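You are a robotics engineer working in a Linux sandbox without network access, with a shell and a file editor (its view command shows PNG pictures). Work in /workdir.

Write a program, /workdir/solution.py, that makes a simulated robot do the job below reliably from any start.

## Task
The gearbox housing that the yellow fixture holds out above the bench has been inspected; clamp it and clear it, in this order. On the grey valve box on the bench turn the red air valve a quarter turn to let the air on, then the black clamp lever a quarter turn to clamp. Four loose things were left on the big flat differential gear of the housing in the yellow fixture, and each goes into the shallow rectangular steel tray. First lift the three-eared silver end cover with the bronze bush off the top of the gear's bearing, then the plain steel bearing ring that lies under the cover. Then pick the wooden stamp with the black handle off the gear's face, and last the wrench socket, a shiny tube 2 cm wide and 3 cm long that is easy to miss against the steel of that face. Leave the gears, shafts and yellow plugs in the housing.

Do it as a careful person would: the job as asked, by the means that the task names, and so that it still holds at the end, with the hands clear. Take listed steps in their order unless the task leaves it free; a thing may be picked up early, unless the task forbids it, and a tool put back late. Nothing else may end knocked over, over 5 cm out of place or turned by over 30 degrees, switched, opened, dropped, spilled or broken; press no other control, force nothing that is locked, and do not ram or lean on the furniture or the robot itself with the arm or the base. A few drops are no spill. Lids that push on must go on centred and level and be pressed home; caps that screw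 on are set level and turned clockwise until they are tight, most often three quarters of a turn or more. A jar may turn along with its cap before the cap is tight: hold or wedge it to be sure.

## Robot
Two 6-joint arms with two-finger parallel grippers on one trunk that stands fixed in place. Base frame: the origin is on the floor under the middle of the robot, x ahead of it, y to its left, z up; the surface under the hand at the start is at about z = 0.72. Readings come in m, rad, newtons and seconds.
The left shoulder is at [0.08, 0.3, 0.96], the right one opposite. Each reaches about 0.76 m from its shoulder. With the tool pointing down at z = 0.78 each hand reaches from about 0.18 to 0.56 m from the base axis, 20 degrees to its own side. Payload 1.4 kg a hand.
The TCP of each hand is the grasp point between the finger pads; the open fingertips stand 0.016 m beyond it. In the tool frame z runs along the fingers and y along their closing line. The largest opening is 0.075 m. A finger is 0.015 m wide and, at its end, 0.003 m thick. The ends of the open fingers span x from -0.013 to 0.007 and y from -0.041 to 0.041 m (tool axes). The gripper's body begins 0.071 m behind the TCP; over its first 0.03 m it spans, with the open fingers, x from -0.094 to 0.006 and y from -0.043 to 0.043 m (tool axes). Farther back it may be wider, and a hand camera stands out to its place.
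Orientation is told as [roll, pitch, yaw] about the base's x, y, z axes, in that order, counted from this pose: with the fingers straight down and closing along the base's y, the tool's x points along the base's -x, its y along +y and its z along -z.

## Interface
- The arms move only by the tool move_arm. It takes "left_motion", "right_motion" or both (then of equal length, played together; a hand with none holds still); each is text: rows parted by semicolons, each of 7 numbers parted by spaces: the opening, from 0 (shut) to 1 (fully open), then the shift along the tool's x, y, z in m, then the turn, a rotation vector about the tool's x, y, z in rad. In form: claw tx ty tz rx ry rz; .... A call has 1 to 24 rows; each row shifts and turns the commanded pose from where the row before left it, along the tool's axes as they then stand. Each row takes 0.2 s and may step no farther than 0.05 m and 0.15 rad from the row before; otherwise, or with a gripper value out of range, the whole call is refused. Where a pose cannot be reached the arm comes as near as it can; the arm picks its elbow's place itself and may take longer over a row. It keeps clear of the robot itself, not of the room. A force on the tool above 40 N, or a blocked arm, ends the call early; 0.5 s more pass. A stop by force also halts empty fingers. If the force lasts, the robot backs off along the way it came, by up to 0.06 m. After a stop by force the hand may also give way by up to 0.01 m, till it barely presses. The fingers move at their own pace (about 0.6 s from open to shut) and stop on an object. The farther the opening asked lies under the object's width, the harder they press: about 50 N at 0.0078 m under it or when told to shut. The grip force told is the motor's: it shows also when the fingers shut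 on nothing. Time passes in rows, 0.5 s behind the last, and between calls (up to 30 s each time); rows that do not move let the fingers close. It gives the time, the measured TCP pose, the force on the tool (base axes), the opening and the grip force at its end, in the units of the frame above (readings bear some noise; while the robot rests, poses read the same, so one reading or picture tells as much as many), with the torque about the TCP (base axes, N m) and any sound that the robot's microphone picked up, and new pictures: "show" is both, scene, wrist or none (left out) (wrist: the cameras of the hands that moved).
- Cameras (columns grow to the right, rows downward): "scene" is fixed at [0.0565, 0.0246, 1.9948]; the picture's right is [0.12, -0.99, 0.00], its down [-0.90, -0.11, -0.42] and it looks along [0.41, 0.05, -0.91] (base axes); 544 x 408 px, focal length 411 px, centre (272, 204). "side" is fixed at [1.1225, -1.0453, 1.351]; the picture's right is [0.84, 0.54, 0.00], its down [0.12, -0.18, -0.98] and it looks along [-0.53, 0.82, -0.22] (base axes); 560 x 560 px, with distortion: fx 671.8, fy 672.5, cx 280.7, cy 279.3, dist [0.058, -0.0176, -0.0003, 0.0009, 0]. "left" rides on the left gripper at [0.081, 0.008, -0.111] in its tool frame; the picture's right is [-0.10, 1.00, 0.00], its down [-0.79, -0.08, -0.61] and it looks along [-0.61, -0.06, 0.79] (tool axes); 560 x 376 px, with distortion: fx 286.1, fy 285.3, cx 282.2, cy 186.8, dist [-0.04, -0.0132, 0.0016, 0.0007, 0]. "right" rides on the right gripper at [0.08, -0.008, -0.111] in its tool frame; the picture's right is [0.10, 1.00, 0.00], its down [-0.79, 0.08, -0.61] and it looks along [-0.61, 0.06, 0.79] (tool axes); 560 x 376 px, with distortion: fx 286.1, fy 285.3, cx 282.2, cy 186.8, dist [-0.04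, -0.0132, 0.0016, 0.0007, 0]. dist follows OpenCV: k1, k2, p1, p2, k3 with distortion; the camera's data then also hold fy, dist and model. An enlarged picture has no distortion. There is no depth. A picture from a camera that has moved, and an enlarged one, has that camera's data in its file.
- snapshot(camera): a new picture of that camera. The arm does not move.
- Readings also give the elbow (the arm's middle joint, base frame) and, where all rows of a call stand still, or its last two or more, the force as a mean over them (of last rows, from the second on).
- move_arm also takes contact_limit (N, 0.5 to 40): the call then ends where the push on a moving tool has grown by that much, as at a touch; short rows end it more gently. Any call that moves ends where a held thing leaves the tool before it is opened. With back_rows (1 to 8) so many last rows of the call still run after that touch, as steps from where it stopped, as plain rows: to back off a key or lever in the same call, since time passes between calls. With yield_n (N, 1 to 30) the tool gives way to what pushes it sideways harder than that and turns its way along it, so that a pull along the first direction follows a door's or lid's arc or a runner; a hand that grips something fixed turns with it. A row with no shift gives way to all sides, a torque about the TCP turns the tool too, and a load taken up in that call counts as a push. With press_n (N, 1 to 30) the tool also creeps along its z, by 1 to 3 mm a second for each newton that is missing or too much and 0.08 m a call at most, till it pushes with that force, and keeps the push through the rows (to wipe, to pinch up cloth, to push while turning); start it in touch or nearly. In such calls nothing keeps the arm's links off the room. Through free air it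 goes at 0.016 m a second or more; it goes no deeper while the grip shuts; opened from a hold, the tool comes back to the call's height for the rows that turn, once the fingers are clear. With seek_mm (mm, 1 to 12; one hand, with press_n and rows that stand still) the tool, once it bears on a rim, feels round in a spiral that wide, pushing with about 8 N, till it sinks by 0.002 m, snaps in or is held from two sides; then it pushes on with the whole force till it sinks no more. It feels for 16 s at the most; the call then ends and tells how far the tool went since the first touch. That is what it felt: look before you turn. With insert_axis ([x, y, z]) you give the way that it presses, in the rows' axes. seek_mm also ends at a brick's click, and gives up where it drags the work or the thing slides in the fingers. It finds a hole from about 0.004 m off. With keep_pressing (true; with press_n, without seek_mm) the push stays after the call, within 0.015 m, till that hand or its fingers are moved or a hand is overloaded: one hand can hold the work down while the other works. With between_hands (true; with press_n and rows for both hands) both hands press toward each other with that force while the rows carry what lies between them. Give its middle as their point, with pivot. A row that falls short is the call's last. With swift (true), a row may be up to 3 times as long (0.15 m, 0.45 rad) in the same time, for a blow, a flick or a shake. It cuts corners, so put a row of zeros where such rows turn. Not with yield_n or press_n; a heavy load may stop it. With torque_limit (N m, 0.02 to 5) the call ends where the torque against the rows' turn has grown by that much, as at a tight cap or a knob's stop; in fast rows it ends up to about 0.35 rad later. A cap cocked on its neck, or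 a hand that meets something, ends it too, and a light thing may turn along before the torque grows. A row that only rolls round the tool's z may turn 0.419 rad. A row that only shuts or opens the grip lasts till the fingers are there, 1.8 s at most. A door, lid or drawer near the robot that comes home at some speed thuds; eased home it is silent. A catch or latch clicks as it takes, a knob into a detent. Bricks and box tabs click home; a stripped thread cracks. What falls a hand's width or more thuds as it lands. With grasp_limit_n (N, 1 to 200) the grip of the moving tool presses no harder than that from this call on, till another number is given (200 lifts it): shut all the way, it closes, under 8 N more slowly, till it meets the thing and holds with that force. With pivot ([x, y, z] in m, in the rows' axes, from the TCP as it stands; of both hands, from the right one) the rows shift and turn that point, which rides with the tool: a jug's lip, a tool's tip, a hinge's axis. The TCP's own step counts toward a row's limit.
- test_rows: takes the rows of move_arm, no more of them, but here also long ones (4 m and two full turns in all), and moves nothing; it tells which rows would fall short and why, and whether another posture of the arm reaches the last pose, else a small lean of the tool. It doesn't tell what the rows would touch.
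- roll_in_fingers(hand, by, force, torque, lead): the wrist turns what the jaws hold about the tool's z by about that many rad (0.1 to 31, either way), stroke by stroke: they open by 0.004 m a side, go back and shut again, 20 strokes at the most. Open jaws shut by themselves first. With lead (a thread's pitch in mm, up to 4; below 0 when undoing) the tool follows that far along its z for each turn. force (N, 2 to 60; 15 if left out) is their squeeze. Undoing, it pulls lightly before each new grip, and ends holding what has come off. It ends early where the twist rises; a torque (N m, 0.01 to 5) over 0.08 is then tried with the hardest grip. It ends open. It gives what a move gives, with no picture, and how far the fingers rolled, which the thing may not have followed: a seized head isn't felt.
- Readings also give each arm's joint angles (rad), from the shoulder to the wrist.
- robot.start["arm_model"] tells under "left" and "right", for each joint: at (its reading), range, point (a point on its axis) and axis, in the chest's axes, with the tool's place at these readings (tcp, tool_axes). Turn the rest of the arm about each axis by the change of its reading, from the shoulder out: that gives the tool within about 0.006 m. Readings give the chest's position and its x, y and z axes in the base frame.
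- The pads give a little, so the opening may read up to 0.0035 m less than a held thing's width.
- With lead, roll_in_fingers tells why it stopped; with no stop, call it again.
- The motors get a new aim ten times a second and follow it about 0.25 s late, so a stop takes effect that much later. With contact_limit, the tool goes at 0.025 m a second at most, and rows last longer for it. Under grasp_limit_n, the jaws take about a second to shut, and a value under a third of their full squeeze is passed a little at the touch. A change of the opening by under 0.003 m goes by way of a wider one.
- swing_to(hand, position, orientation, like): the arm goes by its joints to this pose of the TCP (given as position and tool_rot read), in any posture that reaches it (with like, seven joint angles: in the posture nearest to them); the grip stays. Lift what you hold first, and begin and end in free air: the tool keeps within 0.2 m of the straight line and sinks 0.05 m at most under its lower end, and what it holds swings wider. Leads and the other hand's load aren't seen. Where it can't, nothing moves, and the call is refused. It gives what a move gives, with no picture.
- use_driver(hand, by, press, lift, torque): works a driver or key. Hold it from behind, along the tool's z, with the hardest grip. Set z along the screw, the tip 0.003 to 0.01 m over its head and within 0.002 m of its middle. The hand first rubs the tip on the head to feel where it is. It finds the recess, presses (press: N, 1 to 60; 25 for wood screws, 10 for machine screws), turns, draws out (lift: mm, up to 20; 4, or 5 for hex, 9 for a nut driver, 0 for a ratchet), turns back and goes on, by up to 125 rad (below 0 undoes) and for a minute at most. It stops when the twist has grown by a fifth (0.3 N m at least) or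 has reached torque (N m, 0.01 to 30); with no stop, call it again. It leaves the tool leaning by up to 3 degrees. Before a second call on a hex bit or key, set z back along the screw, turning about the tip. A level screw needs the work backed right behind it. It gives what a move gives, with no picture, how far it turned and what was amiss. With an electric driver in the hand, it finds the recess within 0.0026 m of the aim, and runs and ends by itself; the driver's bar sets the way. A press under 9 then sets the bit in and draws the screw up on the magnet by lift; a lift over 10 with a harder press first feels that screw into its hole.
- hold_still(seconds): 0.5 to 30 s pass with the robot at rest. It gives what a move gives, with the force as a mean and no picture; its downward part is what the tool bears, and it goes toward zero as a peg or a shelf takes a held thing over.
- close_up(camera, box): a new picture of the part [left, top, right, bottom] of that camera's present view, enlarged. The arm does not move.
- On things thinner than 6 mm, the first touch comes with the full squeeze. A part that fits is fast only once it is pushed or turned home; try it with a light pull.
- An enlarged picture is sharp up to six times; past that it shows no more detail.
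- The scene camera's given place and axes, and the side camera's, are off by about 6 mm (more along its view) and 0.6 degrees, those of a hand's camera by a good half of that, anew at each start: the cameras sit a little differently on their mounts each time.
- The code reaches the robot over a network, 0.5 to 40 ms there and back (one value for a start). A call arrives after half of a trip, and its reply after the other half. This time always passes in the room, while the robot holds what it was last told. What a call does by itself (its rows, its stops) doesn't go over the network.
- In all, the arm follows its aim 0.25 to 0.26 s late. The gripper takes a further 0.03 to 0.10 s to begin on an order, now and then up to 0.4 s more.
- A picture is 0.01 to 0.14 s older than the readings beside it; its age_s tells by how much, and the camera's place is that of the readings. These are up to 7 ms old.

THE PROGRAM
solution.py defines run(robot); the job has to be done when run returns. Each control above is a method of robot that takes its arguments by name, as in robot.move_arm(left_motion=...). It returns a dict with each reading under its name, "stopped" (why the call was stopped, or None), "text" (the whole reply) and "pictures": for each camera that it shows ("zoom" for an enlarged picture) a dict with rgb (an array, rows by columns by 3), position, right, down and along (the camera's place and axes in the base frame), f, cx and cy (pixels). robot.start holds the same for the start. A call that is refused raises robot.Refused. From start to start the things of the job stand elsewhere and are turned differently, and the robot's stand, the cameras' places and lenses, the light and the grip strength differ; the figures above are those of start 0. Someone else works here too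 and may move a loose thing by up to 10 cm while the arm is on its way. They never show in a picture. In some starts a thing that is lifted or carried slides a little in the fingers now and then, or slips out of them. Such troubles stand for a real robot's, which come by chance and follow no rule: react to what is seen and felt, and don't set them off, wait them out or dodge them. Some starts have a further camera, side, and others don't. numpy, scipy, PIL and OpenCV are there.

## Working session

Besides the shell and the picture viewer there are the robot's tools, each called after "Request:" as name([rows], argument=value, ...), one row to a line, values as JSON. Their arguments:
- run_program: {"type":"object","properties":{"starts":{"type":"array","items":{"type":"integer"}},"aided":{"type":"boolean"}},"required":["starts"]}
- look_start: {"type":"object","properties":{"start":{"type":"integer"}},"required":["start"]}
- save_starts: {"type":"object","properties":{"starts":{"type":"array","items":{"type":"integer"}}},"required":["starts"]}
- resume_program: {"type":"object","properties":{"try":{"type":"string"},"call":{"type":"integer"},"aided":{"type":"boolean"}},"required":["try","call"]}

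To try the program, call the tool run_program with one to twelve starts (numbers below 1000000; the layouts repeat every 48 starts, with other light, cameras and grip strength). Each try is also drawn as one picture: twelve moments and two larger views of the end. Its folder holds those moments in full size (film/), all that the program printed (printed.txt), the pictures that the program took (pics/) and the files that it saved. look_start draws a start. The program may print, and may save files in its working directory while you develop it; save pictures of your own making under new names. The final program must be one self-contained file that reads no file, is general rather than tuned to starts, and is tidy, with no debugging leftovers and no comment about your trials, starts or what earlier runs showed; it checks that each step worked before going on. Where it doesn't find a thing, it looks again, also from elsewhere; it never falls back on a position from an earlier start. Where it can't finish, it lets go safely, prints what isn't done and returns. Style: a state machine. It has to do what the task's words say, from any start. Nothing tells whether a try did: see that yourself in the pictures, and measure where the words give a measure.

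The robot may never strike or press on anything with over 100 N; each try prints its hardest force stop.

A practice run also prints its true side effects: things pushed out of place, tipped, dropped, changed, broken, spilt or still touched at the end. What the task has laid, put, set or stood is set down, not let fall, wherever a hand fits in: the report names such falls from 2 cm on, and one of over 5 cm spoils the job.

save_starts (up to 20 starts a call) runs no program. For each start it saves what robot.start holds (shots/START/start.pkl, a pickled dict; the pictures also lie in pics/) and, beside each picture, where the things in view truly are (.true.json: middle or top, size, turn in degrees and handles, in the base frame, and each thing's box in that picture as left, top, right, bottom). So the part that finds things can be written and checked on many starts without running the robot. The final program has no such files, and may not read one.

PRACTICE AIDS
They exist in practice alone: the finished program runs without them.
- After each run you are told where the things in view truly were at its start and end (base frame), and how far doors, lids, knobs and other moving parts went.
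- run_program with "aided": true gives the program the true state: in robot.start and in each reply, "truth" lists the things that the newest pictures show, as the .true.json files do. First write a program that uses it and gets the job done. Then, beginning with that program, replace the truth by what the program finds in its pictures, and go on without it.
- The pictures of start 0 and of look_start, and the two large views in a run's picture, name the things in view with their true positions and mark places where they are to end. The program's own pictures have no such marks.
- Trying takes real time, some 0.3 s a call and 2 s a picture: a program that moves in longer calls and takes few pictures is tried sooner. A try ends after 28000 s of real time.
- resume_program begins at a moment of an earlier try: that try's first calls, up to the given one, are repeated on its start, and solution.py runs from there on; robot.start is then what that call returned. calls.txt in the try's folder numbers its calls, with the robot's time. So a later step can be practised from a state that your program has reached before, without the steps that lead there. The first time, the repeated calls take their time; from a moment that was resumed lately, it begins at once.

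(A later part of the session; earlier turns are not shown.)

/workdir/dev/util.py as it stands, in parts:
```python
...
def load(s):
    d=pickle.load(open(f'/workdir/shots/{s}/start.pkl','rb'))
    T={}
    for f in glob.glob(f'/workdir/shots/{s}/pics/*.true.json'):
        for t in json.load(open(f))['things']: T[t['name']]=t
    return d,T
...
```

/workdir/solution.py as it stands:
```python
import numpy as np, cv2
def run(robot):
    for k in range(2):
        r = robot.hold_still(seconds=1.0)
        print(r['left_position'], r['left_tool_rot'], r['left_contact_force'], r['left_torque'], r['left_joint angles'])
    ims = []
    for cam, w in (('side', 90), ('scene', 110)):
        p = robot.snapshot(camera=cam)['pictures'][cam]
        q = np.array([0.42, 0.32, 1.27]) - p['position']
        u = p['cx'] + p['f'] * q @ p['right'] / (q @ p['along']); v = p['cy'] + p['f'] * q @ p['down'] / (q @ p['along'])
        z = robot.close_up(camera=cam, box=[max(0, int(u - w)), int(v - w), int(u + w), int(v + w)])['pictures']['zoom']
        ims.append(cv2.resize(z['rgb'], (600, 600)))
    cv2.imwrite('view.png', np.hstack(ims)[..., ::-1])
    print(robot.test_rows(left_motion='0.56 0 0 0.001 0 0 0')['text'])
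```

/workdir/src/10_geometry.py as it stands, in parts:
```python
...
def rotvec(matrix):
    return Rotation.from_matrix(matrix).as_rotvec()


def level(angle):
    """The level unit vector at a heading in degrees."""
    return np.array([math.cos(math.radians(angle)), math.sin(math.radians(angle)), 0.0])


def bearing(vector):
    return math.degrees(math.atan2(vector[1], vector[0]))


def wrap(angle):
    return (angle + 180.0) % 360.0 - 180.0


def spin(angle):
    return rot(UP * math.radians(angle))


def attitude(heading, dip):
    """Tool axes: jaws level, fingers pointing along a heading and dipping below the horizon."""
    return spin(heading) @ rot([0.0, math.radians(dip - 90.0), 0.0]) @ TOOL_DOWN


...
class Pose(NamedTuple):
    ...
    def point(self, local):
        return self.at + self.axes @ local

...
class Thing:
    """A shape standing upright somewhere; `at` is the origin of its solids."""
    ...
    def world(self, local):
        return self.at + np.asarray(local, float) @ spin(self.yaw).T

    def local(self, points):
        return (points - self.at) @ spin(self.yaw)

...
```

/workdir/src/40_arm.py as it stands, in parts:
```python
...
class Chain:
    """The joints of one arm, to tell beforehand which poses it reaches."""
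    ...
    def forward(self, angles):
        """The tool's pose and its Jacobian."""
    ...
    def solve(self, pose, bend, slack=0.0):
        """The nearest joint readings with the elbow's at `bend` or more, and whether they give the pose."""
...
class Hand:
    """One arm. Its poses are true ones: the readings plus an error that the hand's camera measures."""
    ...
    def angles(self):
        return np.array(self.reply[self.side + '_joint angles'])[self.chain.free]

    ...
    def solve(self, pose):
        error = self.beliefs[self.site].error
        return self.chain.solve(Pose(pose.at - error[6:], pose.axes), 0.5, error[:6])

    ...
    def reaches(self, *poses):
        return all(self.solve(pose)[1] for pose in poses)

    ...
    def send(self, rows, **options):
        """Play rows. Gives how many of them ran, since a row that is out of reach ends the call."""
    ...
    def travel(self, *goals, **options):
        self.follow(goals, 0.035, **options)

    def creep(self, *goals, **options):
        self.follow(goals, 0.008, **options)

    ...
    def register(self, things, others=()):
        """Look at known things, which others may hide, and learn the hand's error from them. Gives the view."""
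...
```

```bash
cd /workdir; grep -n -E " (305\.[0-9]|297\.[0-9]|30[0-9]\.[0-9])" runs/024_start8/calls.txt | cut -c1-160; grep -E "seek other|seek bearing end" runs/024_start8/log.txt | head -8 | cut -c1-150
cat > exp/e_probe.py <<'EOF'

def run(robot):
    import pickle
    np.set_printoptions(suppress=True, linewidth=220, precision=1)
    L = pickle.load(open('/workdir/runs/024_start8/look051.pkl', 'rb')) if False else None
    start = dict(robot.start); start['arm_model'] = ARM; start['pictures'] = {'left': robot.snapshot(camera='left')['pictures']['left']}
    class R:
        pass
    r = R(); r.start = start
    Hand.find_mount = lambda self, view: Pose(*map(np.array, MOUNT))
    h = Hand(r, 'left'); h.robot = robot; h.claw = 1.0
    out = open('exp.txt', 'w')
    gear = Thing(GEAR + HOUSING, GEAR_AT, GEAR_YAW); sock = Thing(SOCKET, gear.world([-0.062, 0.041, 0]))
    h.site = 'gear'; h.beliefs['gear'].error = np.r_[np.radians([-1.2, 2.5, 0.7, 5.8, -1.4, 0.9]), 0.0129, -0.0041, 0]
    h.beliefs['gear'].angles = h.angles(); h.beliefs['gear'].doubt *= 0.3
    def cam(): return gear.local(h.pose().point(h.mount.at)) * 1000
    def pose(theta, r, z, dip=6):
        axes = attitude(theta - 180 + 3.6, dip)
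        return Pose(gear.world(level(theta) * r / 1000 + UP * z / 1000) - axes @ h.mount.at, axes)
    for theta in range(130, 216, 5):
        if not h.reaches(pose(theta, 110, 20)):
            print(theta, 'unreachable', file=out); continue
        h.travel(pose(theta, 190, 30))
        h.creep(pose(theta, 165, 22))
        try: h.register([gear], [sock])
        except Trouble as e: print(e, file=out); break
        for z in (2, -22):
            h.creep(pose(theta, 180, z + 4)); h.creep(pose(theta, 160, z)); h.creep(pose(theta, 152, z))
            path = []; way = level(theta) @ spin(gear.yaw).T
            for r in range(148, 99, -4):
                d = h.command.axes.T @ (-0.004 * way)
                h.send([np.r_[d, 0, 0, 0]])
                c = cam(); path.append('%d:%.0f/%.0f/%+.0f' % (r, np.hypot(*c[:2]), c[2], wrap(bearing(c) - theta) * 2.2))
                if np.hypot(*c[:2]) - r > 12 or h.lag() > 0.028: break
            print(theta, z, ' '.join(path), 'T', np.array(h.reply['left_torque']) * 10, file=out, flush=True)
            h.creep(pose(theta, 180, z + 4), lead=0.0)
        h.creep(pose(theta, 190, 30), lead=0.0)
    out.close()
EOF
python - <<'EOF'
import pickle,numpy as np
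L=pickle.load(open('/workdir/runs/024_start8/look051.pkl','rb')); st=pickle.load(open('/workdir/shots/8/start.pkl','rb'))
g=[t for t in L['things'] if t[0]=='gear'][0]
import json
open('/workdir/exp/consts8.py','w').write('\nARM=%r\nMOUNT=%r\nGEAR_AT=%r\nGEAR_YAW=%r\n'%(json.loads(json.dumps(st['arm_model'],default=lambda a:a.tolist())),[m.tolist() for m in L['mount']],g[1].tolist(),g[2]))
print(g, L['mount'][0])
EOF
cat src/10*.py src/20*.py src/30*.py src/40*.py exp/consts8.py exp/e_probe.py > solution.py; python -m py_compile solution.py
```

```text
183:183 297.1 s move_arm
186:186 304.7 s move_arm
187:187 305.7 s move_arm
188:188 305.7 s snapshot
189:189 305.8 s close_up
190:190 307.2 s hold_still
191:191 307.2 s snapshot
[  0.0]   seek other4 [] at [ 819.1 -568.2] yaw -46 moved [12.4 11.5] e 0.11 t 0.46
[  0.0]   seek other4 [] at [ 534.8 -136.2] yaw 0 moved [ 1.3 20.5] e 0.58 t 0.93
[  0.0]   seek other4 [] at [1061.2 -118. ] yaw 50 moved [-12.9  20.8] e 0.17 t 0.44
[  0.0]   seek other4 [] at [1250.8 -588. ] yaw -91 moved [16.2 -5.8] e 0.12 t 0.15
[  0.0]   seek other4 [1] at [ 534.3 -137.4] yaw 0 moved [-0.5 -1.2] e 0.57 t 0.99
[  0.0]   seek other7 [] at [577.2 244. ] yaw 0 moved [-22.8 244. ] e 0.36 t 0.55
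[  0.0]   seek other7 [2] at [578.1 245.9] yaw 0 moved [0.9 1.9] e 0.41 t 0.54
[  0.0]   seek other32 [3] at [577.2 248.1] yaw 0 moved [-0.8  2.2] e 0.72 t 0.00
('gear', array([0.57809119, 0.24589041, 1.161     ]), 0.49053141463664424) [ 0.08067419  0.0089662  -0.11565204]
```

```bash
cd /workdir; sed -i 's/h\.mount\.at/np.array([0.081, 0.008, -0.115])/g' exp/e_probe.py; cat src/10*.py src/20*.py src/30*.py src/40*.py exp/consts8.py exp/e_probe.py > solution.py; python -m py_compile solution.py
```

```text
(no output)
```

Request:
resume_program(try="024_start8", call=187)

```text
start 8: the program ran to its end; ended at 885 s after 554 calls; force stops 1, the hardest at 40 N; side effects: none; picture: runs/030_start8/film.png
truly, at the start (base frame, m): red air valve middle [0.53, -0.146, 0.794], turned to 0.0 degrees (shut 0.0, open 90.0); black clamp lever middle [0.546, -0.255, 0.794], turned to 90.0 degrees (shut 0.0, open 90.0); bearing end cover middle [0.58, 0.246, 1.227], turned -90.0 degrees; steel drip tray middle [0.307, -0.179, 0.732], turned -163.0 degrees; bearing outer ring middle [0.577, 0.249, 1.209], turned -90.0 degrees; inspection stamp middle [0.508, 0.208, 1.195], turned -59.0 degrees; socket middle [0.515, 0.29, 1.175], turned -90.0 degrees; taper roller bearing middle [0.51, 0.31, 0.735], turned -90.0 degrees; taper roller bearing middle [0.51, 0.23, 0.735], turned -60.0 degrees; taper roller bearing middle [0.51, 0.15, 0.735], turned -30.0 degrees; blue parts tray middle [0.56, 0.19, 0.729], turned -90.0 degrees; taper roller bearing middle [0.51, 0.07, 0.735], turned 0.0 degrees; differential gear middle [0.577, 0.249, 1.111], turned -39.0 degrees; plugs drawer middle [0.336, -0.07, 0.597], slid to 0.0 (shut 0.0, open 0.36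); gauge plunger middle [0.59, -0.63, 0.801], slid to -0.0 (shut 0.0, open 0.037); bolts drawer middle [0.336, -0.57, 0.597], slid to 0.0 (shut 0.0, open 0.36)
truly, at the end (base frame, m): red air valve middle [0.546, -0.13, 0.794], turned to 90.0 degrees (shut 0.0, open 90.0); black clamp lever middle [0.53, -0.271, 0.794], turned to -0.0 degrees (shut 0.0, open 90.0); bearing end cover middle [0.341, -0.213, 0.734], turned 167.0 degrees; steel drip tray middle [0.307, -0.179, 0.732], turned -163.0 degrees; bearing outer ring middle [0.262, -0.14, 0.732], turned -163.0 degrees; inspection stamp middle [0.318, -0.118, 0.758], turned -111.0 degrees; socket middle [0.516, 0.291, 1.175], turned -90.0 degrees; differential gear middle [0.577, 0.249, 1.111], turned -39.0 degrees; short-pinion output shaft middle [0.632, 0.135, 1.082], turned -22.0 degrees; wide-gear output shaft middle [0.708, 0.261, 1.079], turned -5.0 degrees; yellow dust plug middle [0.693, 0.054, 1.151], turned -66.0 degrees; gearbox housing middle [0.657, 0.218, 1.061], turned -39.0 degrees; input shaft middle [0.736, 0.173, 1.125], turned 12.0 degrees; yellow dust plug middle [0.808, 0.227, 1.15], turned -66.0 degrees; yellow clamp jaw middle [0.854, 0.121, 1.191], slid to 0.0007 (shut -0.003, open 0.04); gauge lifting lever middle [0.595, -0.674, 0.858], turned to -0.0 degrees (shut 0.0, open 60.0)
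truly, parts that move: red air valve turns from 0 (shut) to 90 (open) degrees: 0 at the start, 0 to 90 on the way, 90 at the end; black clamp lever turns from 0 (shut) to 90 (open) degrees: 90 at the start, -0 to 90 on the way, -0 at the end; plugs drawer slides from 0 (shut) to 360 (open) mm: 0 at the start, 0 to 0 on the way, 0 at the end; gauge plunger slides from 0 (shut) to 37 (open) mm: -0 at the start, -0 to -0 on the way, -0 at the end; bolts drawer slides from 0 (shut) to 360 (open) mm: 0 at the start, 0 to 0 on the way, 0 at the end; gauge lifting lever turns from 0 (shut) to 60 (open) degrees: -0 at the start, -0 to -0 on the way, -0 at the end; bronze bush slides from 0 (shut) to 11 (open) mm: 0 at the start, 0 to 0 on the way, 0 at the end; yellow clamp jaw slides from -3 (shut) to 40 (open) mm: 0.7 at the start, 0.7 to 0.7 on the way, 0.7 at the end
```

```bash
cd /workdir; cat runs/030_start8/exp.txt | cut -c1-250
```

```text
130 2 148:148/5/+1 144:144/5/+2 140:139/5/+1 136:135/5/+0 132:131/5/+1 128:129/5/+0 124:125/5/-0 120:120/6/-0 116:117/5/+1 112:115/6/+1 108:113/7/+1 104:108/9/+0 100:106/10/+0 T [ 2.2  1.9 -1.2]
130 -22 148:147/-23/-1 144:144/-23/-1 140:140/-23/-0 136:136/-23/-1 132:131/-24/-2 128:128/-22/-1 124:126/-22/-2 120:125/-23/-1 116:124/-23/-2 112:124/-23/-2 108:123/-23/-1 T [ 4.2  5.7 -0.2]
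135 2 148:149/4/+0 144:145/2/+0 140:141/4/-0 136:137/4/+0 132:132/4/-1 128:128/5/-1 124:124/5/-1 120:121/5/-1 116:118/5/-1 112:115/6/-2 108:113/7/-2 104:111/8/-3 100:107/10/-3 T [ 2.9  2.9 -1.2]
135 -22 148:146/-24/-2 144:143/-22/-2 140:140/-22/-3 136:135/-22/-3 132:131/-22/-3 128:127/-22/-3 124:126/-22/-3 120:126/-22/-3 116:125/-23/-3 112:125/-23/-3 T [3.6 3.7 0.4]
140 2 148:149/1/-1 144:146/2/-1 140:142/2/-0 136:137/2/-1 132:134/2/-1 128:130/4/-2 124:128/5/-2 120:125/6/-3 116:122/7/-3 112:119/8/-4 108:116/10/-4 104:115/11/-4 100:104/11/-2 T [ 1.8  1.8 -0.2]
140 -22 148:147/-21/-3 144:143/-21/-2 140:139/-21/-2 136:136/-22/-2 132:135/-22/-2 128:134/-22/-3 124:133/-23/-3 120:133/-23/-2 T [ 3.9  5.3 -0.8]
145 2 148:149/3/-0 144:143/4/-0 140:140/4/-0 136:135/6/-2 132:131/4/-1 128:129/5/-2 124:125/7/-2 120:123/8/-2 116:121/9/-2 112:118/10/-2 108:117/10/-2 104:115/11/-2 100:105/12/+1 T [2.  4.8 0.4]
145 -22 148:146/-21/+1 144:142/-20/+0 140:137/-20/+1 136:136/-21/+1 132:135/-21/+1 128:135/-21/+2 124:134/-21/+2 120:134/-21/+2 T [3.5 6.2 0.1]
150 2 148:148/1/-2 144:144/1/-2 140:139/1/-3 136:135/2/-3 132:132/4/-3 128:129/5/-3 124:126/6/-3 120:124/7/-3 116:122/9/-3 112:120/9/-3 108:117/10/-3 104:110/12/-2 100:110/11/-2 T [3.3 7.1 0.1]
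150 -22 148:148/-20/-2 144:143/-20/-1 140:139/-20/-1 136:138/-19/-1 132:137/-19/-0 128:137/-20/-0 124:136/-20/-0 T [2.  3.8 1. ]
155 2 148:146/3/+0 144:142/4/+0 140:138/3/+0 136:134/3/-0 132:130/3/+1 128:127/4/+0 124:125/5/-1 120:123/6/-2 116:120/7/-2 112:118/8/-2 108:115/9/-2 104:113/10/-2 100:111/11/-2 T [ 3.3  8.4 -1.3]
155 -22 148:147/-23/-0 144:143/-22/+0 140:140/-24/-0 136:136/-23/-1 132:133/-23/-0 128:131/-23/+1 124:129/-23/+2 120:129/-23/+2 116:128/-24/+2 T [2.  6.1 0.1]
160 2 148:146/4/+0 144:142/5/-1 140:138/4/-0 136:134/4/-1 132:130/3/-1 128:127/4/-1 124:123/6/-2 120:121/7/-1 116:118/8/-2 112:117/8/-2 108:115/10/-3 104:113/10/-3 100:102/6/-2 T [ 1.   5.3 -1.1]
160 -22 148:147/-21/-2 144:143/-22/-2 140:139/-21/-2 136:133/-20/-2 132:132/-21/-2 128:132/-21/-2 124:131/-21/-2 120:131/-22/-2 116:131/-22/-2 T [ 2.8  7.9 -0.5]
165 2 148:146/5/+0 144:141/4/-0 140:138/5/-0 136:134/4/-0 132:129/5/-1 128:125/6/-1 124:122/8/-1 120:121/8/-1 116:119/9/-1 112:117/10/-1 108:115/10/-1 104:114/11/-1 100:102/7/-2 T [1.4 6.3 0. ]
165 -22 148:147/-20/-1 144:142/-21/-2 140:138/-21/-2 136:135/-20/-2 132:133/-20/-2 128:132/-21/-2 124:132/-20/-2 120:132/-21/-2 116:131/-21/-2 T [ 1.1  7.3 -0.5]
170 2 148:161/-1/-0 T [ 0.1  5.2 -0.6]
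170 -22 148:155/-25/+0 144:155/-26/+0 140:155/-26/+0 T [ 1.1  5.  -1.8]
175 2 148:163/-1/-0 T [ 0.5  5.4 -0.9]
175 -22 148:158/-24/+1 144:158/-26/-0 T [ 0.   4.5 -0.5]
180 2 148:153/8/+1 144:151/8/+1 140:150/9/+1 136:148/10/+1 132:143/12/+1 128:132/13/+2 124:126/12/+2 120:121/12/+2 116:121/11/+2 112:120/11/+2 108:119/12/+1 104:117/12/+2 T [-0.4 10.7  0.7]
180 -22 148:159/-26/-1 144:159/-27/-1 T [-0.8  5.2  1.8]
185 2 148:147/3/+1 144:143/4/+2 140:140/5/+3 136:137/5/+3 132:135/5/+4 128:134/5/+4 124:133/5/+3 120:133/5/+3 T [-1.4  8.   3.1]
185 -22 148:147/-22/+2 144:143/-22/+2 140:139/-23/+2 136:139/-23/+2 132:138/-23/+2 128:138/-24/+2 124:137/-24/+2 T [-1.   5.3  2.2]
190 2 148:148/2/-0 144:143/3/-0 140:140/4/-1 136:137/6/-2 132:135/6/-1 128:133/7/-1 124:130/8/-1 120:128/10/-1 116:126/10/-2 112:116/11/-1 108:108/5/-1 104:107/5/-1 100:104/6/-0 T [-0.4  3.8  0.3]
190 -22 148:148/-21/+0 144:147/-21/+1 140:147/-22/+0 136:146/-22/+0 132:146/-22/-0 T [-1.7  7.9 -0.4]
195 2 148:147/1/-1 144:142/3/-0 140:139/3/-1 136:137/4/-0 132:134/5/-0 128:132/6/+0 124:129/7/-0 120:127/8/-0 116:125/9/+1 112:117/10/-1 108:111/10/-2 104:104/5/-3 100:102/6/-2 T [-0.8  1.9  0.2]
195 -22 148:148/-21/+1 144:146/-22/+1 140:146/-22/+1 136:146/-22/+0 132:145/-22/-0 T [-1.6  3.9  2.3]
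200 2 148:147/2/+2 144:144/1/+2 140:139/2/+1 136:136/3/+2 132:134/4/+2 128:132/5/+2 124:129/6/+3 120:127/7/+3 116:124/8/+2 112:118/9/+2 108:117/9/+2 104:110/10/+1 100:104/5/+0 T [-1.6  2.8 -0.1]
200 -22 148:147/-22/+2 144:145/-22/+1 140:145/-22/+1 136:144/-23/+1 132:144/-23/+1 T [-1.4  3.7  2.1]
205 2 148:146/4/+1 144:142/4/+2 140:139/3/+2 136:135/2/+2 132:133/3/+3 128:129/5/+4 124:127/5/+4 120:125/6/+4 116:123/7/+4 112:120/9/+5 108:118/10/+5 104:115/11/+6 100:104/7/+1 T [-2.8  6.6 -0.5]
205 -22 148:147/-21/+2 144:143/-21/+1 140:139/-21/+1 136:137/-22/+1 132:136/-22/+0 128:136/-22/-0 124:135/-22/-0 120:134/-22/-1 T [-3.2  6.4 -0.3]
210 2 148:146/2/+2 144:143/1/+2 140:142/1/+2 136:142/1/+1 132:141/1/+1 128:140/0/+1 T [-3.4  4.4 -1.1]
210 -22 148:148/-23/-0 144:144/-23/+0 140:142/-23/-2 136:140/-23/-2 132:138/-23/-4 128:137/-24/-4 124:133/-24/-6 120:132/-24/-7 T [-1.4  3.3 -0.4]
215 2 148:147/2/+0 144:143/2/+1 140:139/3/+1 136:136/4/+2 132:135/5/+2 128:132/6/+2 124:129/7/+2 120:127/8/+3 116:124/9/+3 112:122/10/+3 108:111/11/-2 104:107/11/-1 100:103/12/-1 T [-3.2  3.7 -0.1]
215 -22 148:149/-27/-1 144:145/-27/-1 140:143/-25/+0 136:142/-25/-0 132:141/-25/-0 128:141/-26/-1 T [-2.3  2.6  0.6]
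```

```bash
cd /workdir/dev; cat > fk.py <<'EOF'
from lib import *
np.set_printoptions(precision=1)
for run in ('024_start4','024_start0'):
    n=int(run.split('start')[1]); st=pickle.load(open(f'/workdir/shots/{n}/start.pkl','rb'))
    for f in sorted(glob.glob(f'/workdir/runs/{run}/look*.pkl'))[::2]:
        L=pickle.load(open(f,'rb')); s=L['side']; ch=Chain(st,s); r=L['reply']
        read=Pose(np.array(r[s+'_position']),Rotation.from_euler('xyz',r[s+'_tool_rot']).as_matrix()@TOOL_DOWN)
        q=np.array(r[s+'_joint angles'])[ch.free]; fk,J=ch.forward(q)
        q2,ok=ch.solve(read,0.25)
        print(run,L['n'],np.round(q,2).tolist(),(fk.at-read.at)*1000,np.degrees(rotvec(fk.axes@read.axes.T)),ok,np.degrees(q2-q))
EOF
python fk.py; python rad.py 024_start0 | awk 'NR%2==0' | cut -c1-190
```

```text
024_start4 4 [0.26, 0.72, 1.23, 0.71, 1.57, -0.0] [-0.   0.4  0.3] [-0.1  0.  -0.1] True [-0.1 -0.1  0.2 -0.1 -0.1 -0.1]
024_start4 8 [0.27, 0.76, 1.2, 0.74, 1.59, -0.05] [-0.4 -0.  -0.7] [-0.   0.1 -0. ] True [-0.  -0.1 -0.  -0.  -0.  -0.1]
024_start4 15 [0.01, 0.15, 0.69, 1.25, 1.57, -0.0] [ 0.1  0.1 -0.5] [0.1 0.1 0. ] True [-0.   0.  -0.1  0.  -0.1  0. ]
024_start4 18 [0.12, 0.46, 0.84, 0.48, 1.88, 0.0] [-0.1 -0.1 -0.1] [ 0.   0.  -0.1] True [ 0.  -0.   0.  -0.   0.1  0. ]
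024_start0 4 [0.19, 0.5, 1.57, 0.58, 1.57, -0.0] [-0.1  0.2 -0. ] [ 0.   0.  -0.1] True [-0.  -0.   0.  -0.  -0.  -0.1]
024_start0 8 [0.21, 0.42, 1.71, 0.47, 1.57, -0.0] [-0.2  0.3  0.3] [-0.  0.  0.] True [-0.1  0.   0.  -0.1 -0.  -0. ]
024_start0 15 [0.08, -0.01, 0.88, 1.22, 1.57, -0.0] [-0.2  0.1 -0.3] [-0.  0. -0.] True [ 0.1  0.1 -0.1  0.   0.1 -0. ]
024_start0 18 [0.1, 0.35, 0.73, 0.76, 1.59, 0.01] [-0.3  0.2  0.5] [ 0.  -0.1  0.1] True [-0.   0.1 -0.1  0.1 -0.1 -0. ]
024_start0 22 [0.79, 0.43, 1.78, 0.44, 1.57, -0.04] [-0.4 -0.  -0.1] [0.1 0.  0. ] True [-0.1  0.  -0.  -0.  -0.1 -0.1]
024_start0 24 [0.84, 0.39, 1.83, 0.4, 1.58, 0.04] [0.3 0.6 0.3] [ 0.  -0.1 -0.1] True [ 0.1  0.1 -0.1  0.   0.   0.2]
024_start0 29 [-0.24, 0.45, 0.58, 0.9, 0.73, -0.27] [-0.2  0.3  0.1] [0.  0.  0.1] True [ 0.  -0.2  0.4 -0.2 -0.   0. ]
024_start0 33 [-0.14, 0.51, 0.68, 0.7, 0.8, -0.22] [-0.4  0.1  0.7] [-0.1 -0.1 -0.1] True [ 0.1  0.1 -0.   0.1  0.2 -0. ]
024_start0 36 [0.86, 0.36, 2.36, -0.39, 1.97, 0.4] [-0.6  0.7 -0.5] [ 0.1  0.  -0.1] True [-0.   0.  -0.2  0.  -0.   0.1]
024_start0 40 [0.11, -0.07, 0.96, 1.2, 1.59, 0.01] [0.2 0.2 0.2] [-0.  -0.1  0.1] True [-0.   0.1 -0.1  0.1 -0.1 -0.1]
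024_start0 43 [0.19, 0.38, 0.47, 1.21, 1.6, 0.02] [-0.4 -0.3 -0.4] [-0.   0.1 -0. ] True [-0.   0.1 -0.1 -0.  -0.  -0.1]
024_start0 47 [0.83, 0.4, 1.84, 0.39, 1.58, 0.04] [-0.2 -0.1  0. ] [ 0.  -0.1 -0.1] True [-0.   0.  -0.   0.   0.   0.1]
024_start0 49 [0.83, 0.38, 1.85, 0.38, 1.57, 0.03] [-0.3 -0.4 -0.1] [-0.   0.  -0.1] True [-0.  -0.   0.   0.   0.1  0. ]
024_start0 52 [-0.27, 0.42, 0.44, 1.29, 0.88, -0.41] [-0.4  0.3  0.5] [ 0.1  0.  -0. ] True [ 0.1 -0.6  1.4 -0.9  0.   0.1]
024_start0 54 [-0.18, 0.53, 0.42, 1.27, 0.99, -0.41] [-0.2  0.6 -0.2] [-0.1 -0.   0.1] True [ 0.1  0.3 -0.6  0.4  0.  -0.1]
024_start0 56 [0.96, 0.33, 2.43, -0.58, 1.46, -0.05] [ 0.3  0.4 -0.4] [0.  0.  0.1] True [ 0.  -0.1  0.   0.  -0.  -0. ]
  4 levers r       e 0.80 q [0.19, 0.5, 1.57, 0.58, 1.57, -0.0] d [-1.4 -2.9 -6.5] rot [-0.5  3.1 -0.8] -> base -0.3 sh 1.0 radial 8.9 wr 2.2 yaw 0.1 roll 0.5
  8 levers r       e 0.78 q [0.21, 0.42, 1.71, 0.47, 1.57, -0.0] d [-0.7 -2.8 -7.2] rot [-0.6  3.5 -0.6] -> base -0.3 sh 1.1 radial 10.9 wr 2.5 yaw 0.0 roll 0.2
  15 gear l       e 0.39 q [0.08, -0.01, 0.88, 1.22, 1.57, -0.0] d [ 1.7  1.1 -3.3] rot [ 0.2  0.4 -0.5] -> base -0.4 sh 0.4 radial -0.9 wr 0.1 yaw -0.7 roll -0.6
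  18 gear l       e 0.46 q [0.1, 0.35, 0.73, 0.76, 1.59, 0.01] d [-2.4  3.  -2.2] rot [ 1.5  0.5 -1.4] -> base -0.7 sh -0.2 radial -0.8 wr 0.7 yaw -1.7 roll -1.9
  22 tray l laden e 0.51 q [0.79, 0.43, 1.78, 0.44, 1.57, -0.04] d [-3.5  8.   1.5] rot [ 2.2 -0.3 -0.5] -> base 0.2 sh -0.6 radial -1.0 wr 2.0 yaw 1.4 roll -1.1
  24 tray l       e 0.72 q [0.84, 0.39, 1.83, 0.4, 1.58, 0.04] d [-0.3  8.8  0.5] rot [ 1.4  0.6 -1.8] -> base -0.8 sh -0.4 radial -0.0 wr 1.8 yaw -0.9 roll -2.5
  29 gear l       e 0.47 q [-0.24, 0.45, 0.58, 0.9, 0.73, -0.27] d [-0.7  4.6 -0.4] rot [ 0.5  0.6 -1.3] -> base -0.9 sh 0.2 radial 6.1 wr 1.9 yaw -1.8 roll -2.1
  33 gear l       e 0.39 q [-0.14, 0.51, 0.68, 0.7, 0.8, -0.22] d [-2.8  7.  -2.2] rot [ 0.4 -0.  -0.4] -> base -1.0 sh -0.0 radial -1.2 wr 0.7 yaw -1.2 roll -1.1
  36 tray l laden e 0.63 q [0.86, 0.36, 2.36, -0.39, 1.97, 0.4] d [ 1.6  8.8 -2.5] rot [ 1.9  0.4 -1.4] -> base -1.2 sh -0.1 radial -2.2 wr 0.7 yaw -1.3 roll -2.6
  40 gear l       e 0.39 q [0.11, -0.07, 0.96, 1.2, 1.59, 0.01] d [ 0.7  2.9 -1. ] rot [ 0.8  1.1 -1.3] -> base -1.1 sh 0.3 radial 3.6 wr 0.8 yaw -1.7 roll -1.8
  43 gear l       e 0.34 q [0.19, 0.38, 0.47, 1.21, 1.6, 0.02] d [-2.7  4.5 -1.2] rot [ 0.8  1.  -1.7] -> base -1.1 sh -0.2 radial 1.8 wr 1.3 yaw -2.2 roll -1.9
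  47 tray l laden e 0.47 q [0.83, 0.4, 1.84, 0.39, 1.58, 0.04] d [-0.5 10.   0.8] rot [ 1.5  0.4 -1.4] -> base -0.8 sh -0.5 radial -0.8 wr 1.9 yaw -0.5 roll -2.3
  49 tray l       e 0.67 q [0.83, 0.38, 1.85, 0.38, 1.57, 0.03] d [-0.3  8.8  0.5] rot [ 1.7  0.4 -1.4] -> base -0.7 sh -0.4 radial 0.6 wr 2.0 yaw -0.3 roll -2.2
  52 gear l       e 0.47 q [-0.27, 0.42, 0.44, 1.29, 0.88, -0.41] d [-0.5  3.  -0.7] rot [-0.3  0.3 -1.7] -> base -1.1 sh 0.4 radial 3.3 wr 1.1 yaw -2.4 roll -1.7
  54 gear l       e 0.47 q [-0.18, 0.53, 0.42, 1.27, 0.99, -0.41] d [-0.8  2.1 -1. ] rot [ 0.2  0.5 -0.8] -> base -0.4 sh 0.1 radial 2.6 wr 1.0 yaw -0.8 roll -1.2
  56 tray l laden e 0.70 q [0.96, 0.33, 2.43, -0.58, 1.46, -0.05] d [-1.2 11.8 -2.6] rot [ 2.2 -0.5 -1. ] -> base -0.7 sh -0.8 radial -4.8 wr 2.6 yaw -0.5 roll -2.4
```

```bash
cd /workdir; wc -l src/*; cat src/10_geometry.py src/20_shapes.py
```

```text
  160 src/10_geometry.py
   52 src/20_shapes.py
  195 src/30_vision.py
  229 src/40_arm.py
  386 src/50_job.py
 1022 total
import collections
import copy
import itertools
import math
import re
from typing import NamedTuple

import cv2
import numpy as np
from scipy.spatial.transform import Rotation

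UP = np.array([0.0, 0.0, 1.0])
TOOL_DOWN = np.diag([-1.0, 1.0, -1.0])


# ---------------------------------------------------------------- geometry

def rot(vector):
    return cv2.Rodrigues(np.asarray(vector, float))[0]


def rotvec(matrix):
    return Rotation.from_matrix(matrix).as_rotvec()


def level(angle):
    """The level unit vector at a heading in degrees."""
    return np.array([math.cos(math.radians(angle)), math.sin(math.radians(angle)), 0.0])


def bearing(vector):
    return math.degrees(math.atan2(vector[1], vector[0]))


def wrap(angle):
    return (angle + 180.0) % 360.0 - 180.0


def spin(angle):
    return rot(UP * math.radians(angle))


def attitude(heading, dip):
    """Tool axes: jaws level, fingers pointing along a heading and dipping below the horizon."""
    return spin(heading) @ rot([0.0, math.radians(dip - 90.0), 0.0]) @ TOOL_DOWN


def dip_of(axes):
    return -math.degrees(math.asin(axes[2, 2]))


def squared(axes):
    """The rotation nearest to rounded axes."""
    u, _, vt = np.linalg.svd(axes)
    return u @ vt


class Pose(NamedTuple):
    at: np.ndarray
    axes: np.ndarray

    def point(self, local):
        return self.at + self.axes @ local

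    def outward(self, local):
        return Pose(self.point(local.at), self.axes @ local.axes)

    def inward(self, other):
        return Pose((other.at - self.at) @ self.axes, self.axes.T @ other.axes)

    def moved(self, back=0.0, up=0.0):
        """Drawn back along the fingers, and raised."""
        return Pose(self.point([0.0, 0.0, -back]) + UP * up, self.axes)


def sample_line(line, spacing):
    """Evenly spaced points of a polyline, each with a second point a little farther on."""
    run = np.r_[0, np.cumsum(np.linalg.norm(np.diff(line, axis=0), axis=1))]
    count = max(1, round(run[-1] / spacing))
    steps = (np.arange(count)[:, None] + 0.5) * run[-1] / count + [0.0, 3e-4]
    return np.stack([np.interp(steps, run, line[:, k]) for k in range(3)], -1)


class Solid:
    """An upright prism or cone, in millimetres: a rectangle grown by a radius that may taper from foot to top.

    `seen` names the edges that show in pictures: foot, top, sides."""

    def __init__(self, z, radius=0.0, half=(0, 0), at=(0, 0), seen='fts', tint=None, filled=True, turn=0, arc=(0, 360)):
        self.z, self.radius = np.broadcast_to(z, 2) / 1000.0, np.broadcast_to(radius, 2) / 1000.0
        self.half, self.at = np.array(half) / 1000.0, np.array(at) / 1000.0
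        self.seen, self.tint, self.filled, self.axes = seen, tint, filled, spin(turn)[:2, :2]
        angles = np.radians(np.linspace(*arc, 73) + 0.01)
        rays = np.stack([np.cos(angles), np.sin(angles)], 1)
        self.loops = [np.c_[(np.sign(rays) * self.half + radius * rays) @ self.axes.T + self.at, np.full(73, height)]
                      for radius, height in zip(self.radius, self.z)]
        self.middle = np.r_[self.at, self.z.mean()]

    def edges(self, eye, spacing):
        foot, top = self.loops
        shown = [line for line, key in zip(self.loops, 'ft') if key in self.seen]
        if 's' in self.seen:
            sight, middle = foot + top - 2 * eye, self.middle - eye
            spread = sight @ np.cross(middle, UP) / (sight @ middle)
            shown += [np.array([foot[i], top[i]]) for i in (spread.argmin(), spread.argmax())]
        return np.concatenate([sample_line(line, spacing) for line in shown])

    def distance(self, points):
        flat = np.abs((points[..., :2] - self.at) @ self.axes) - self.half
        x, y, z = flat[..., 0], flat[..., 1], points[..., 2]
        across = (np.hypot(np.maximum(x, 0), np.maximum(y, 0)) + np.minimum(np.maximum(x, y), 0)
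                  - np.interp(z, self.z, self.radius))
        along = np.maximum(self.z[0] - z, z - self.z[1])
        return np.where(along > 0, np.hypot(np.maximum(across, 0), along), across)


class Wire:
    """An edge through given points, in millimetres."""
    seen, tint, filled, middle = True, None, False, np.zeros(3)

    def __init__(self, points):
        self.points = np.array(points) / 1000.0

    def edges(self, eye, spacing):
        return sample_line(self.points, spacing)


class Thing:
    """A shape standing upright somewhere; `at` is the origin of its solids."""

    def __init__(self, shape, at, yaw=0.0):
        self.shape, self.at, self.yaw = shape, np.array(at, float), float(yaw)

    def world(self, local):
        return self.at + np.asarray(local, float) @ spin(self.yaw).T

    def local(self, points):
        return (points - self.at) @ spin(self.yaw)

    def distance(self, points):
        local = self.local(points)
        return np.min([s.distance(local) for s in self.shape if s.filled] + [np.ones(local.shape[:-1])], axis=0)

    def hides(self, points, eye):
        sight = (eye - points) / np.linalg.norm(eye - points, axis=1, keepdims=True)
        rays = self.local(points[:, None] + sight[:, None] * np.geomspace(0.002, 0.13, 20)[:, None])
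        hidden = np.zeros(len(points), bool)
        for solid in self.shape:
            if solid.filled:
                near = np.abs(rays[..., 2] - solid.middle[2]) < np.ptp(solid.z) / 2 - 0.0002
                hidden[np.nonzero(near)[0][solid.distance(rays[near]) < -0.0003]] = True
        return hidden

    def sketch(self, view, pixels):
        """Pairs of neighbouring points on the edges, with the tint and a spot inside the solid that each is on."""
        spacing = pixels * np.linalg.norm(self.at - view.eye) / view.f
        parts = [(solid, solid.edges(self.local(view.eye), spacing)) for solid in self.shape if solid.seen]
        return (self.world(np.concatenate([pairs for _, pairs in parts])),
                np.array([solid.tint for solid, pairs in parts for _ in pairs]),
                self.world(np.concatenate([0.6 * pairs[:, 0] + 0.4 * solid.middle for solid, pairs in parts])))


# ---------------------------------------------------------------- shapes, in millimetres

def mark(z, radius=0.0, half=(0, 0), at=(0, 0), **more):
    """An outline that shows in pictures and takes no room."""
    return Solid(z, radius, half, at, seen='t', filled=False, **more)


BENCH_Z = 0.72
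FACE_Z = 1.161
BOX_HEIGHT = 0.055
SEAT = 0.040

GEAR = [Solid((-30, 0), 92, seen='t'), mark(0, 82), Solid((-1, 9), (65, 62), seen='t'), mark(9, 55),
        Solid((17, 20), 35.5, seen='fs'), Solid((20, 36), (35.5, 31), seen='ts'), Solid((9, 40), 27, seen='s')]
BOLTS = [(78, 106), (4, 115), (-46, 105), (-93, 68), (-113, -32), (-92, -74), (-41, -122), (3, -158)]
HOUSING = ([Solid((-200, -2), 111, seen=''), Solid((-20, -2), 15, (12, 0), (-117, 9), seen='', turn=-4),
            mark(-2, 104, arc=(90, 215)), mark(-2, 7, at=(-130, 9)), mark(-2, 15, at=(-129, 9), arc=(85, 265)),
            Solid((-200, -2), 1, (110, 45), (10, -120), seen='', turn=-42),
            Solid((-30, 30), 31, at=(55, -114), seen=''), Solid((-30, 26), 31, at=(131, 12), seen='')]
           + [mark(-2, 4.5, at=bolt) for bolt in BOLTS]
           + [mark(-2, 9.5, at=bolt, arc=bearing(bolt) + np.array([-80, 80])) for bolt in BOLTS]
           + [Solid((-30, -2), 3, at=bolt, seen='') for bolt in BOLTS])
RING = [Solid((0, 16), 34.3)]
COVER = [Solid((0, 9), 35), Solid((9, 20), 27), Solid((20, 31), 14.7, tint='tan')]
STAMP = [Solid((0, 3.5), 0, (24, 12), seen='f'), Solid((3.5, 18), 1, (24, 12), tint='tan'),
         Solid((18, 41), (7, 6.2), seen='s', tint='black'), Solid((41, 54), (6.2, 12.3), seen='s', tint='black'),
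         Solid((54, 60), (12.3, 13), seen='s'), Solid((60, 68), (13, 8.3), seen='ts')]
SOCKET = [Solid((0, 28), 9.5)]
TRAY = [Solid((0, 25), 12, (73, 93), filled=False, seen='t'), mark(2, 6, (73, 93))]
VALVE_BOX = [Solid((-55, 0), 3, (66, 121), (25, -90)), mark(0, 0, (7.5, 40), (-31.5, -20)),
             mark(0, 0, (7.5, 45), (-31.5, -150)), Solid((-41, -11), 0, (0, 75), (-45.5, -90), filled=False)]


def lever(tint):
    return [Solid((0, 22), 10.5, seen='fs', tint=tint), Solid((14, 32), 2, (33.5, 3.5), (26, 0), tint=tint)]


FINGER_EDGES = [[(4.4, 41.2, 16.3), (4.4, 45, -8.7), (4.4, 61, -46.7)], [(4.4, 37.3, 13.3), (4.4, 42, -54.5)],
                [(1.4, 38.5, 17.3), (-1.6, 38, 16.5), (-7.6, 38, 14.3), (-19.6, 38.5, 2.3), (-32.8, 39, -12.7),
                 (-48, 40.4, -29)], [(4.4, 45, -61.2), (4.4, 60, -60.9)]]
OPEN_FINGERS = [Wire(np.array(edge) * [1, side, 1]) for edge in FINGER_EDGES for side in (1, -1)]
FINGER_SECTIONS = [(15, -8, 3.5), (8, -14, 4.5), (0, -21, 6), (-9, -29, 7.5), (-20, -39, 12), (-32, -50, 17),
                   (-46, -62, 23.5), (-60, -70, 23.5)]  # place along the finger, upper edge, thickness
FULL_OPENING = 0.075
SHORT = 0.006  # the TCP stays this far short of a held thing's axis, which spares the camera some room
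BLACK_PIVOT = np.array([0.0, -0.125, 0.0])
TRAY_FLOOR = 0.004
TRAY_WALLS = [Solid((0, 25), 1, half, at, seen='') for side in (1, -1)
              for half, at in (((2, 104), (82 * side, 0)), ((84, 2), (0, 102 * side)))]
SHOULDERS = Thing([Solid((820, 905), 10, (125, 420), (50, 0), seen='')], np.zeros(3))
```

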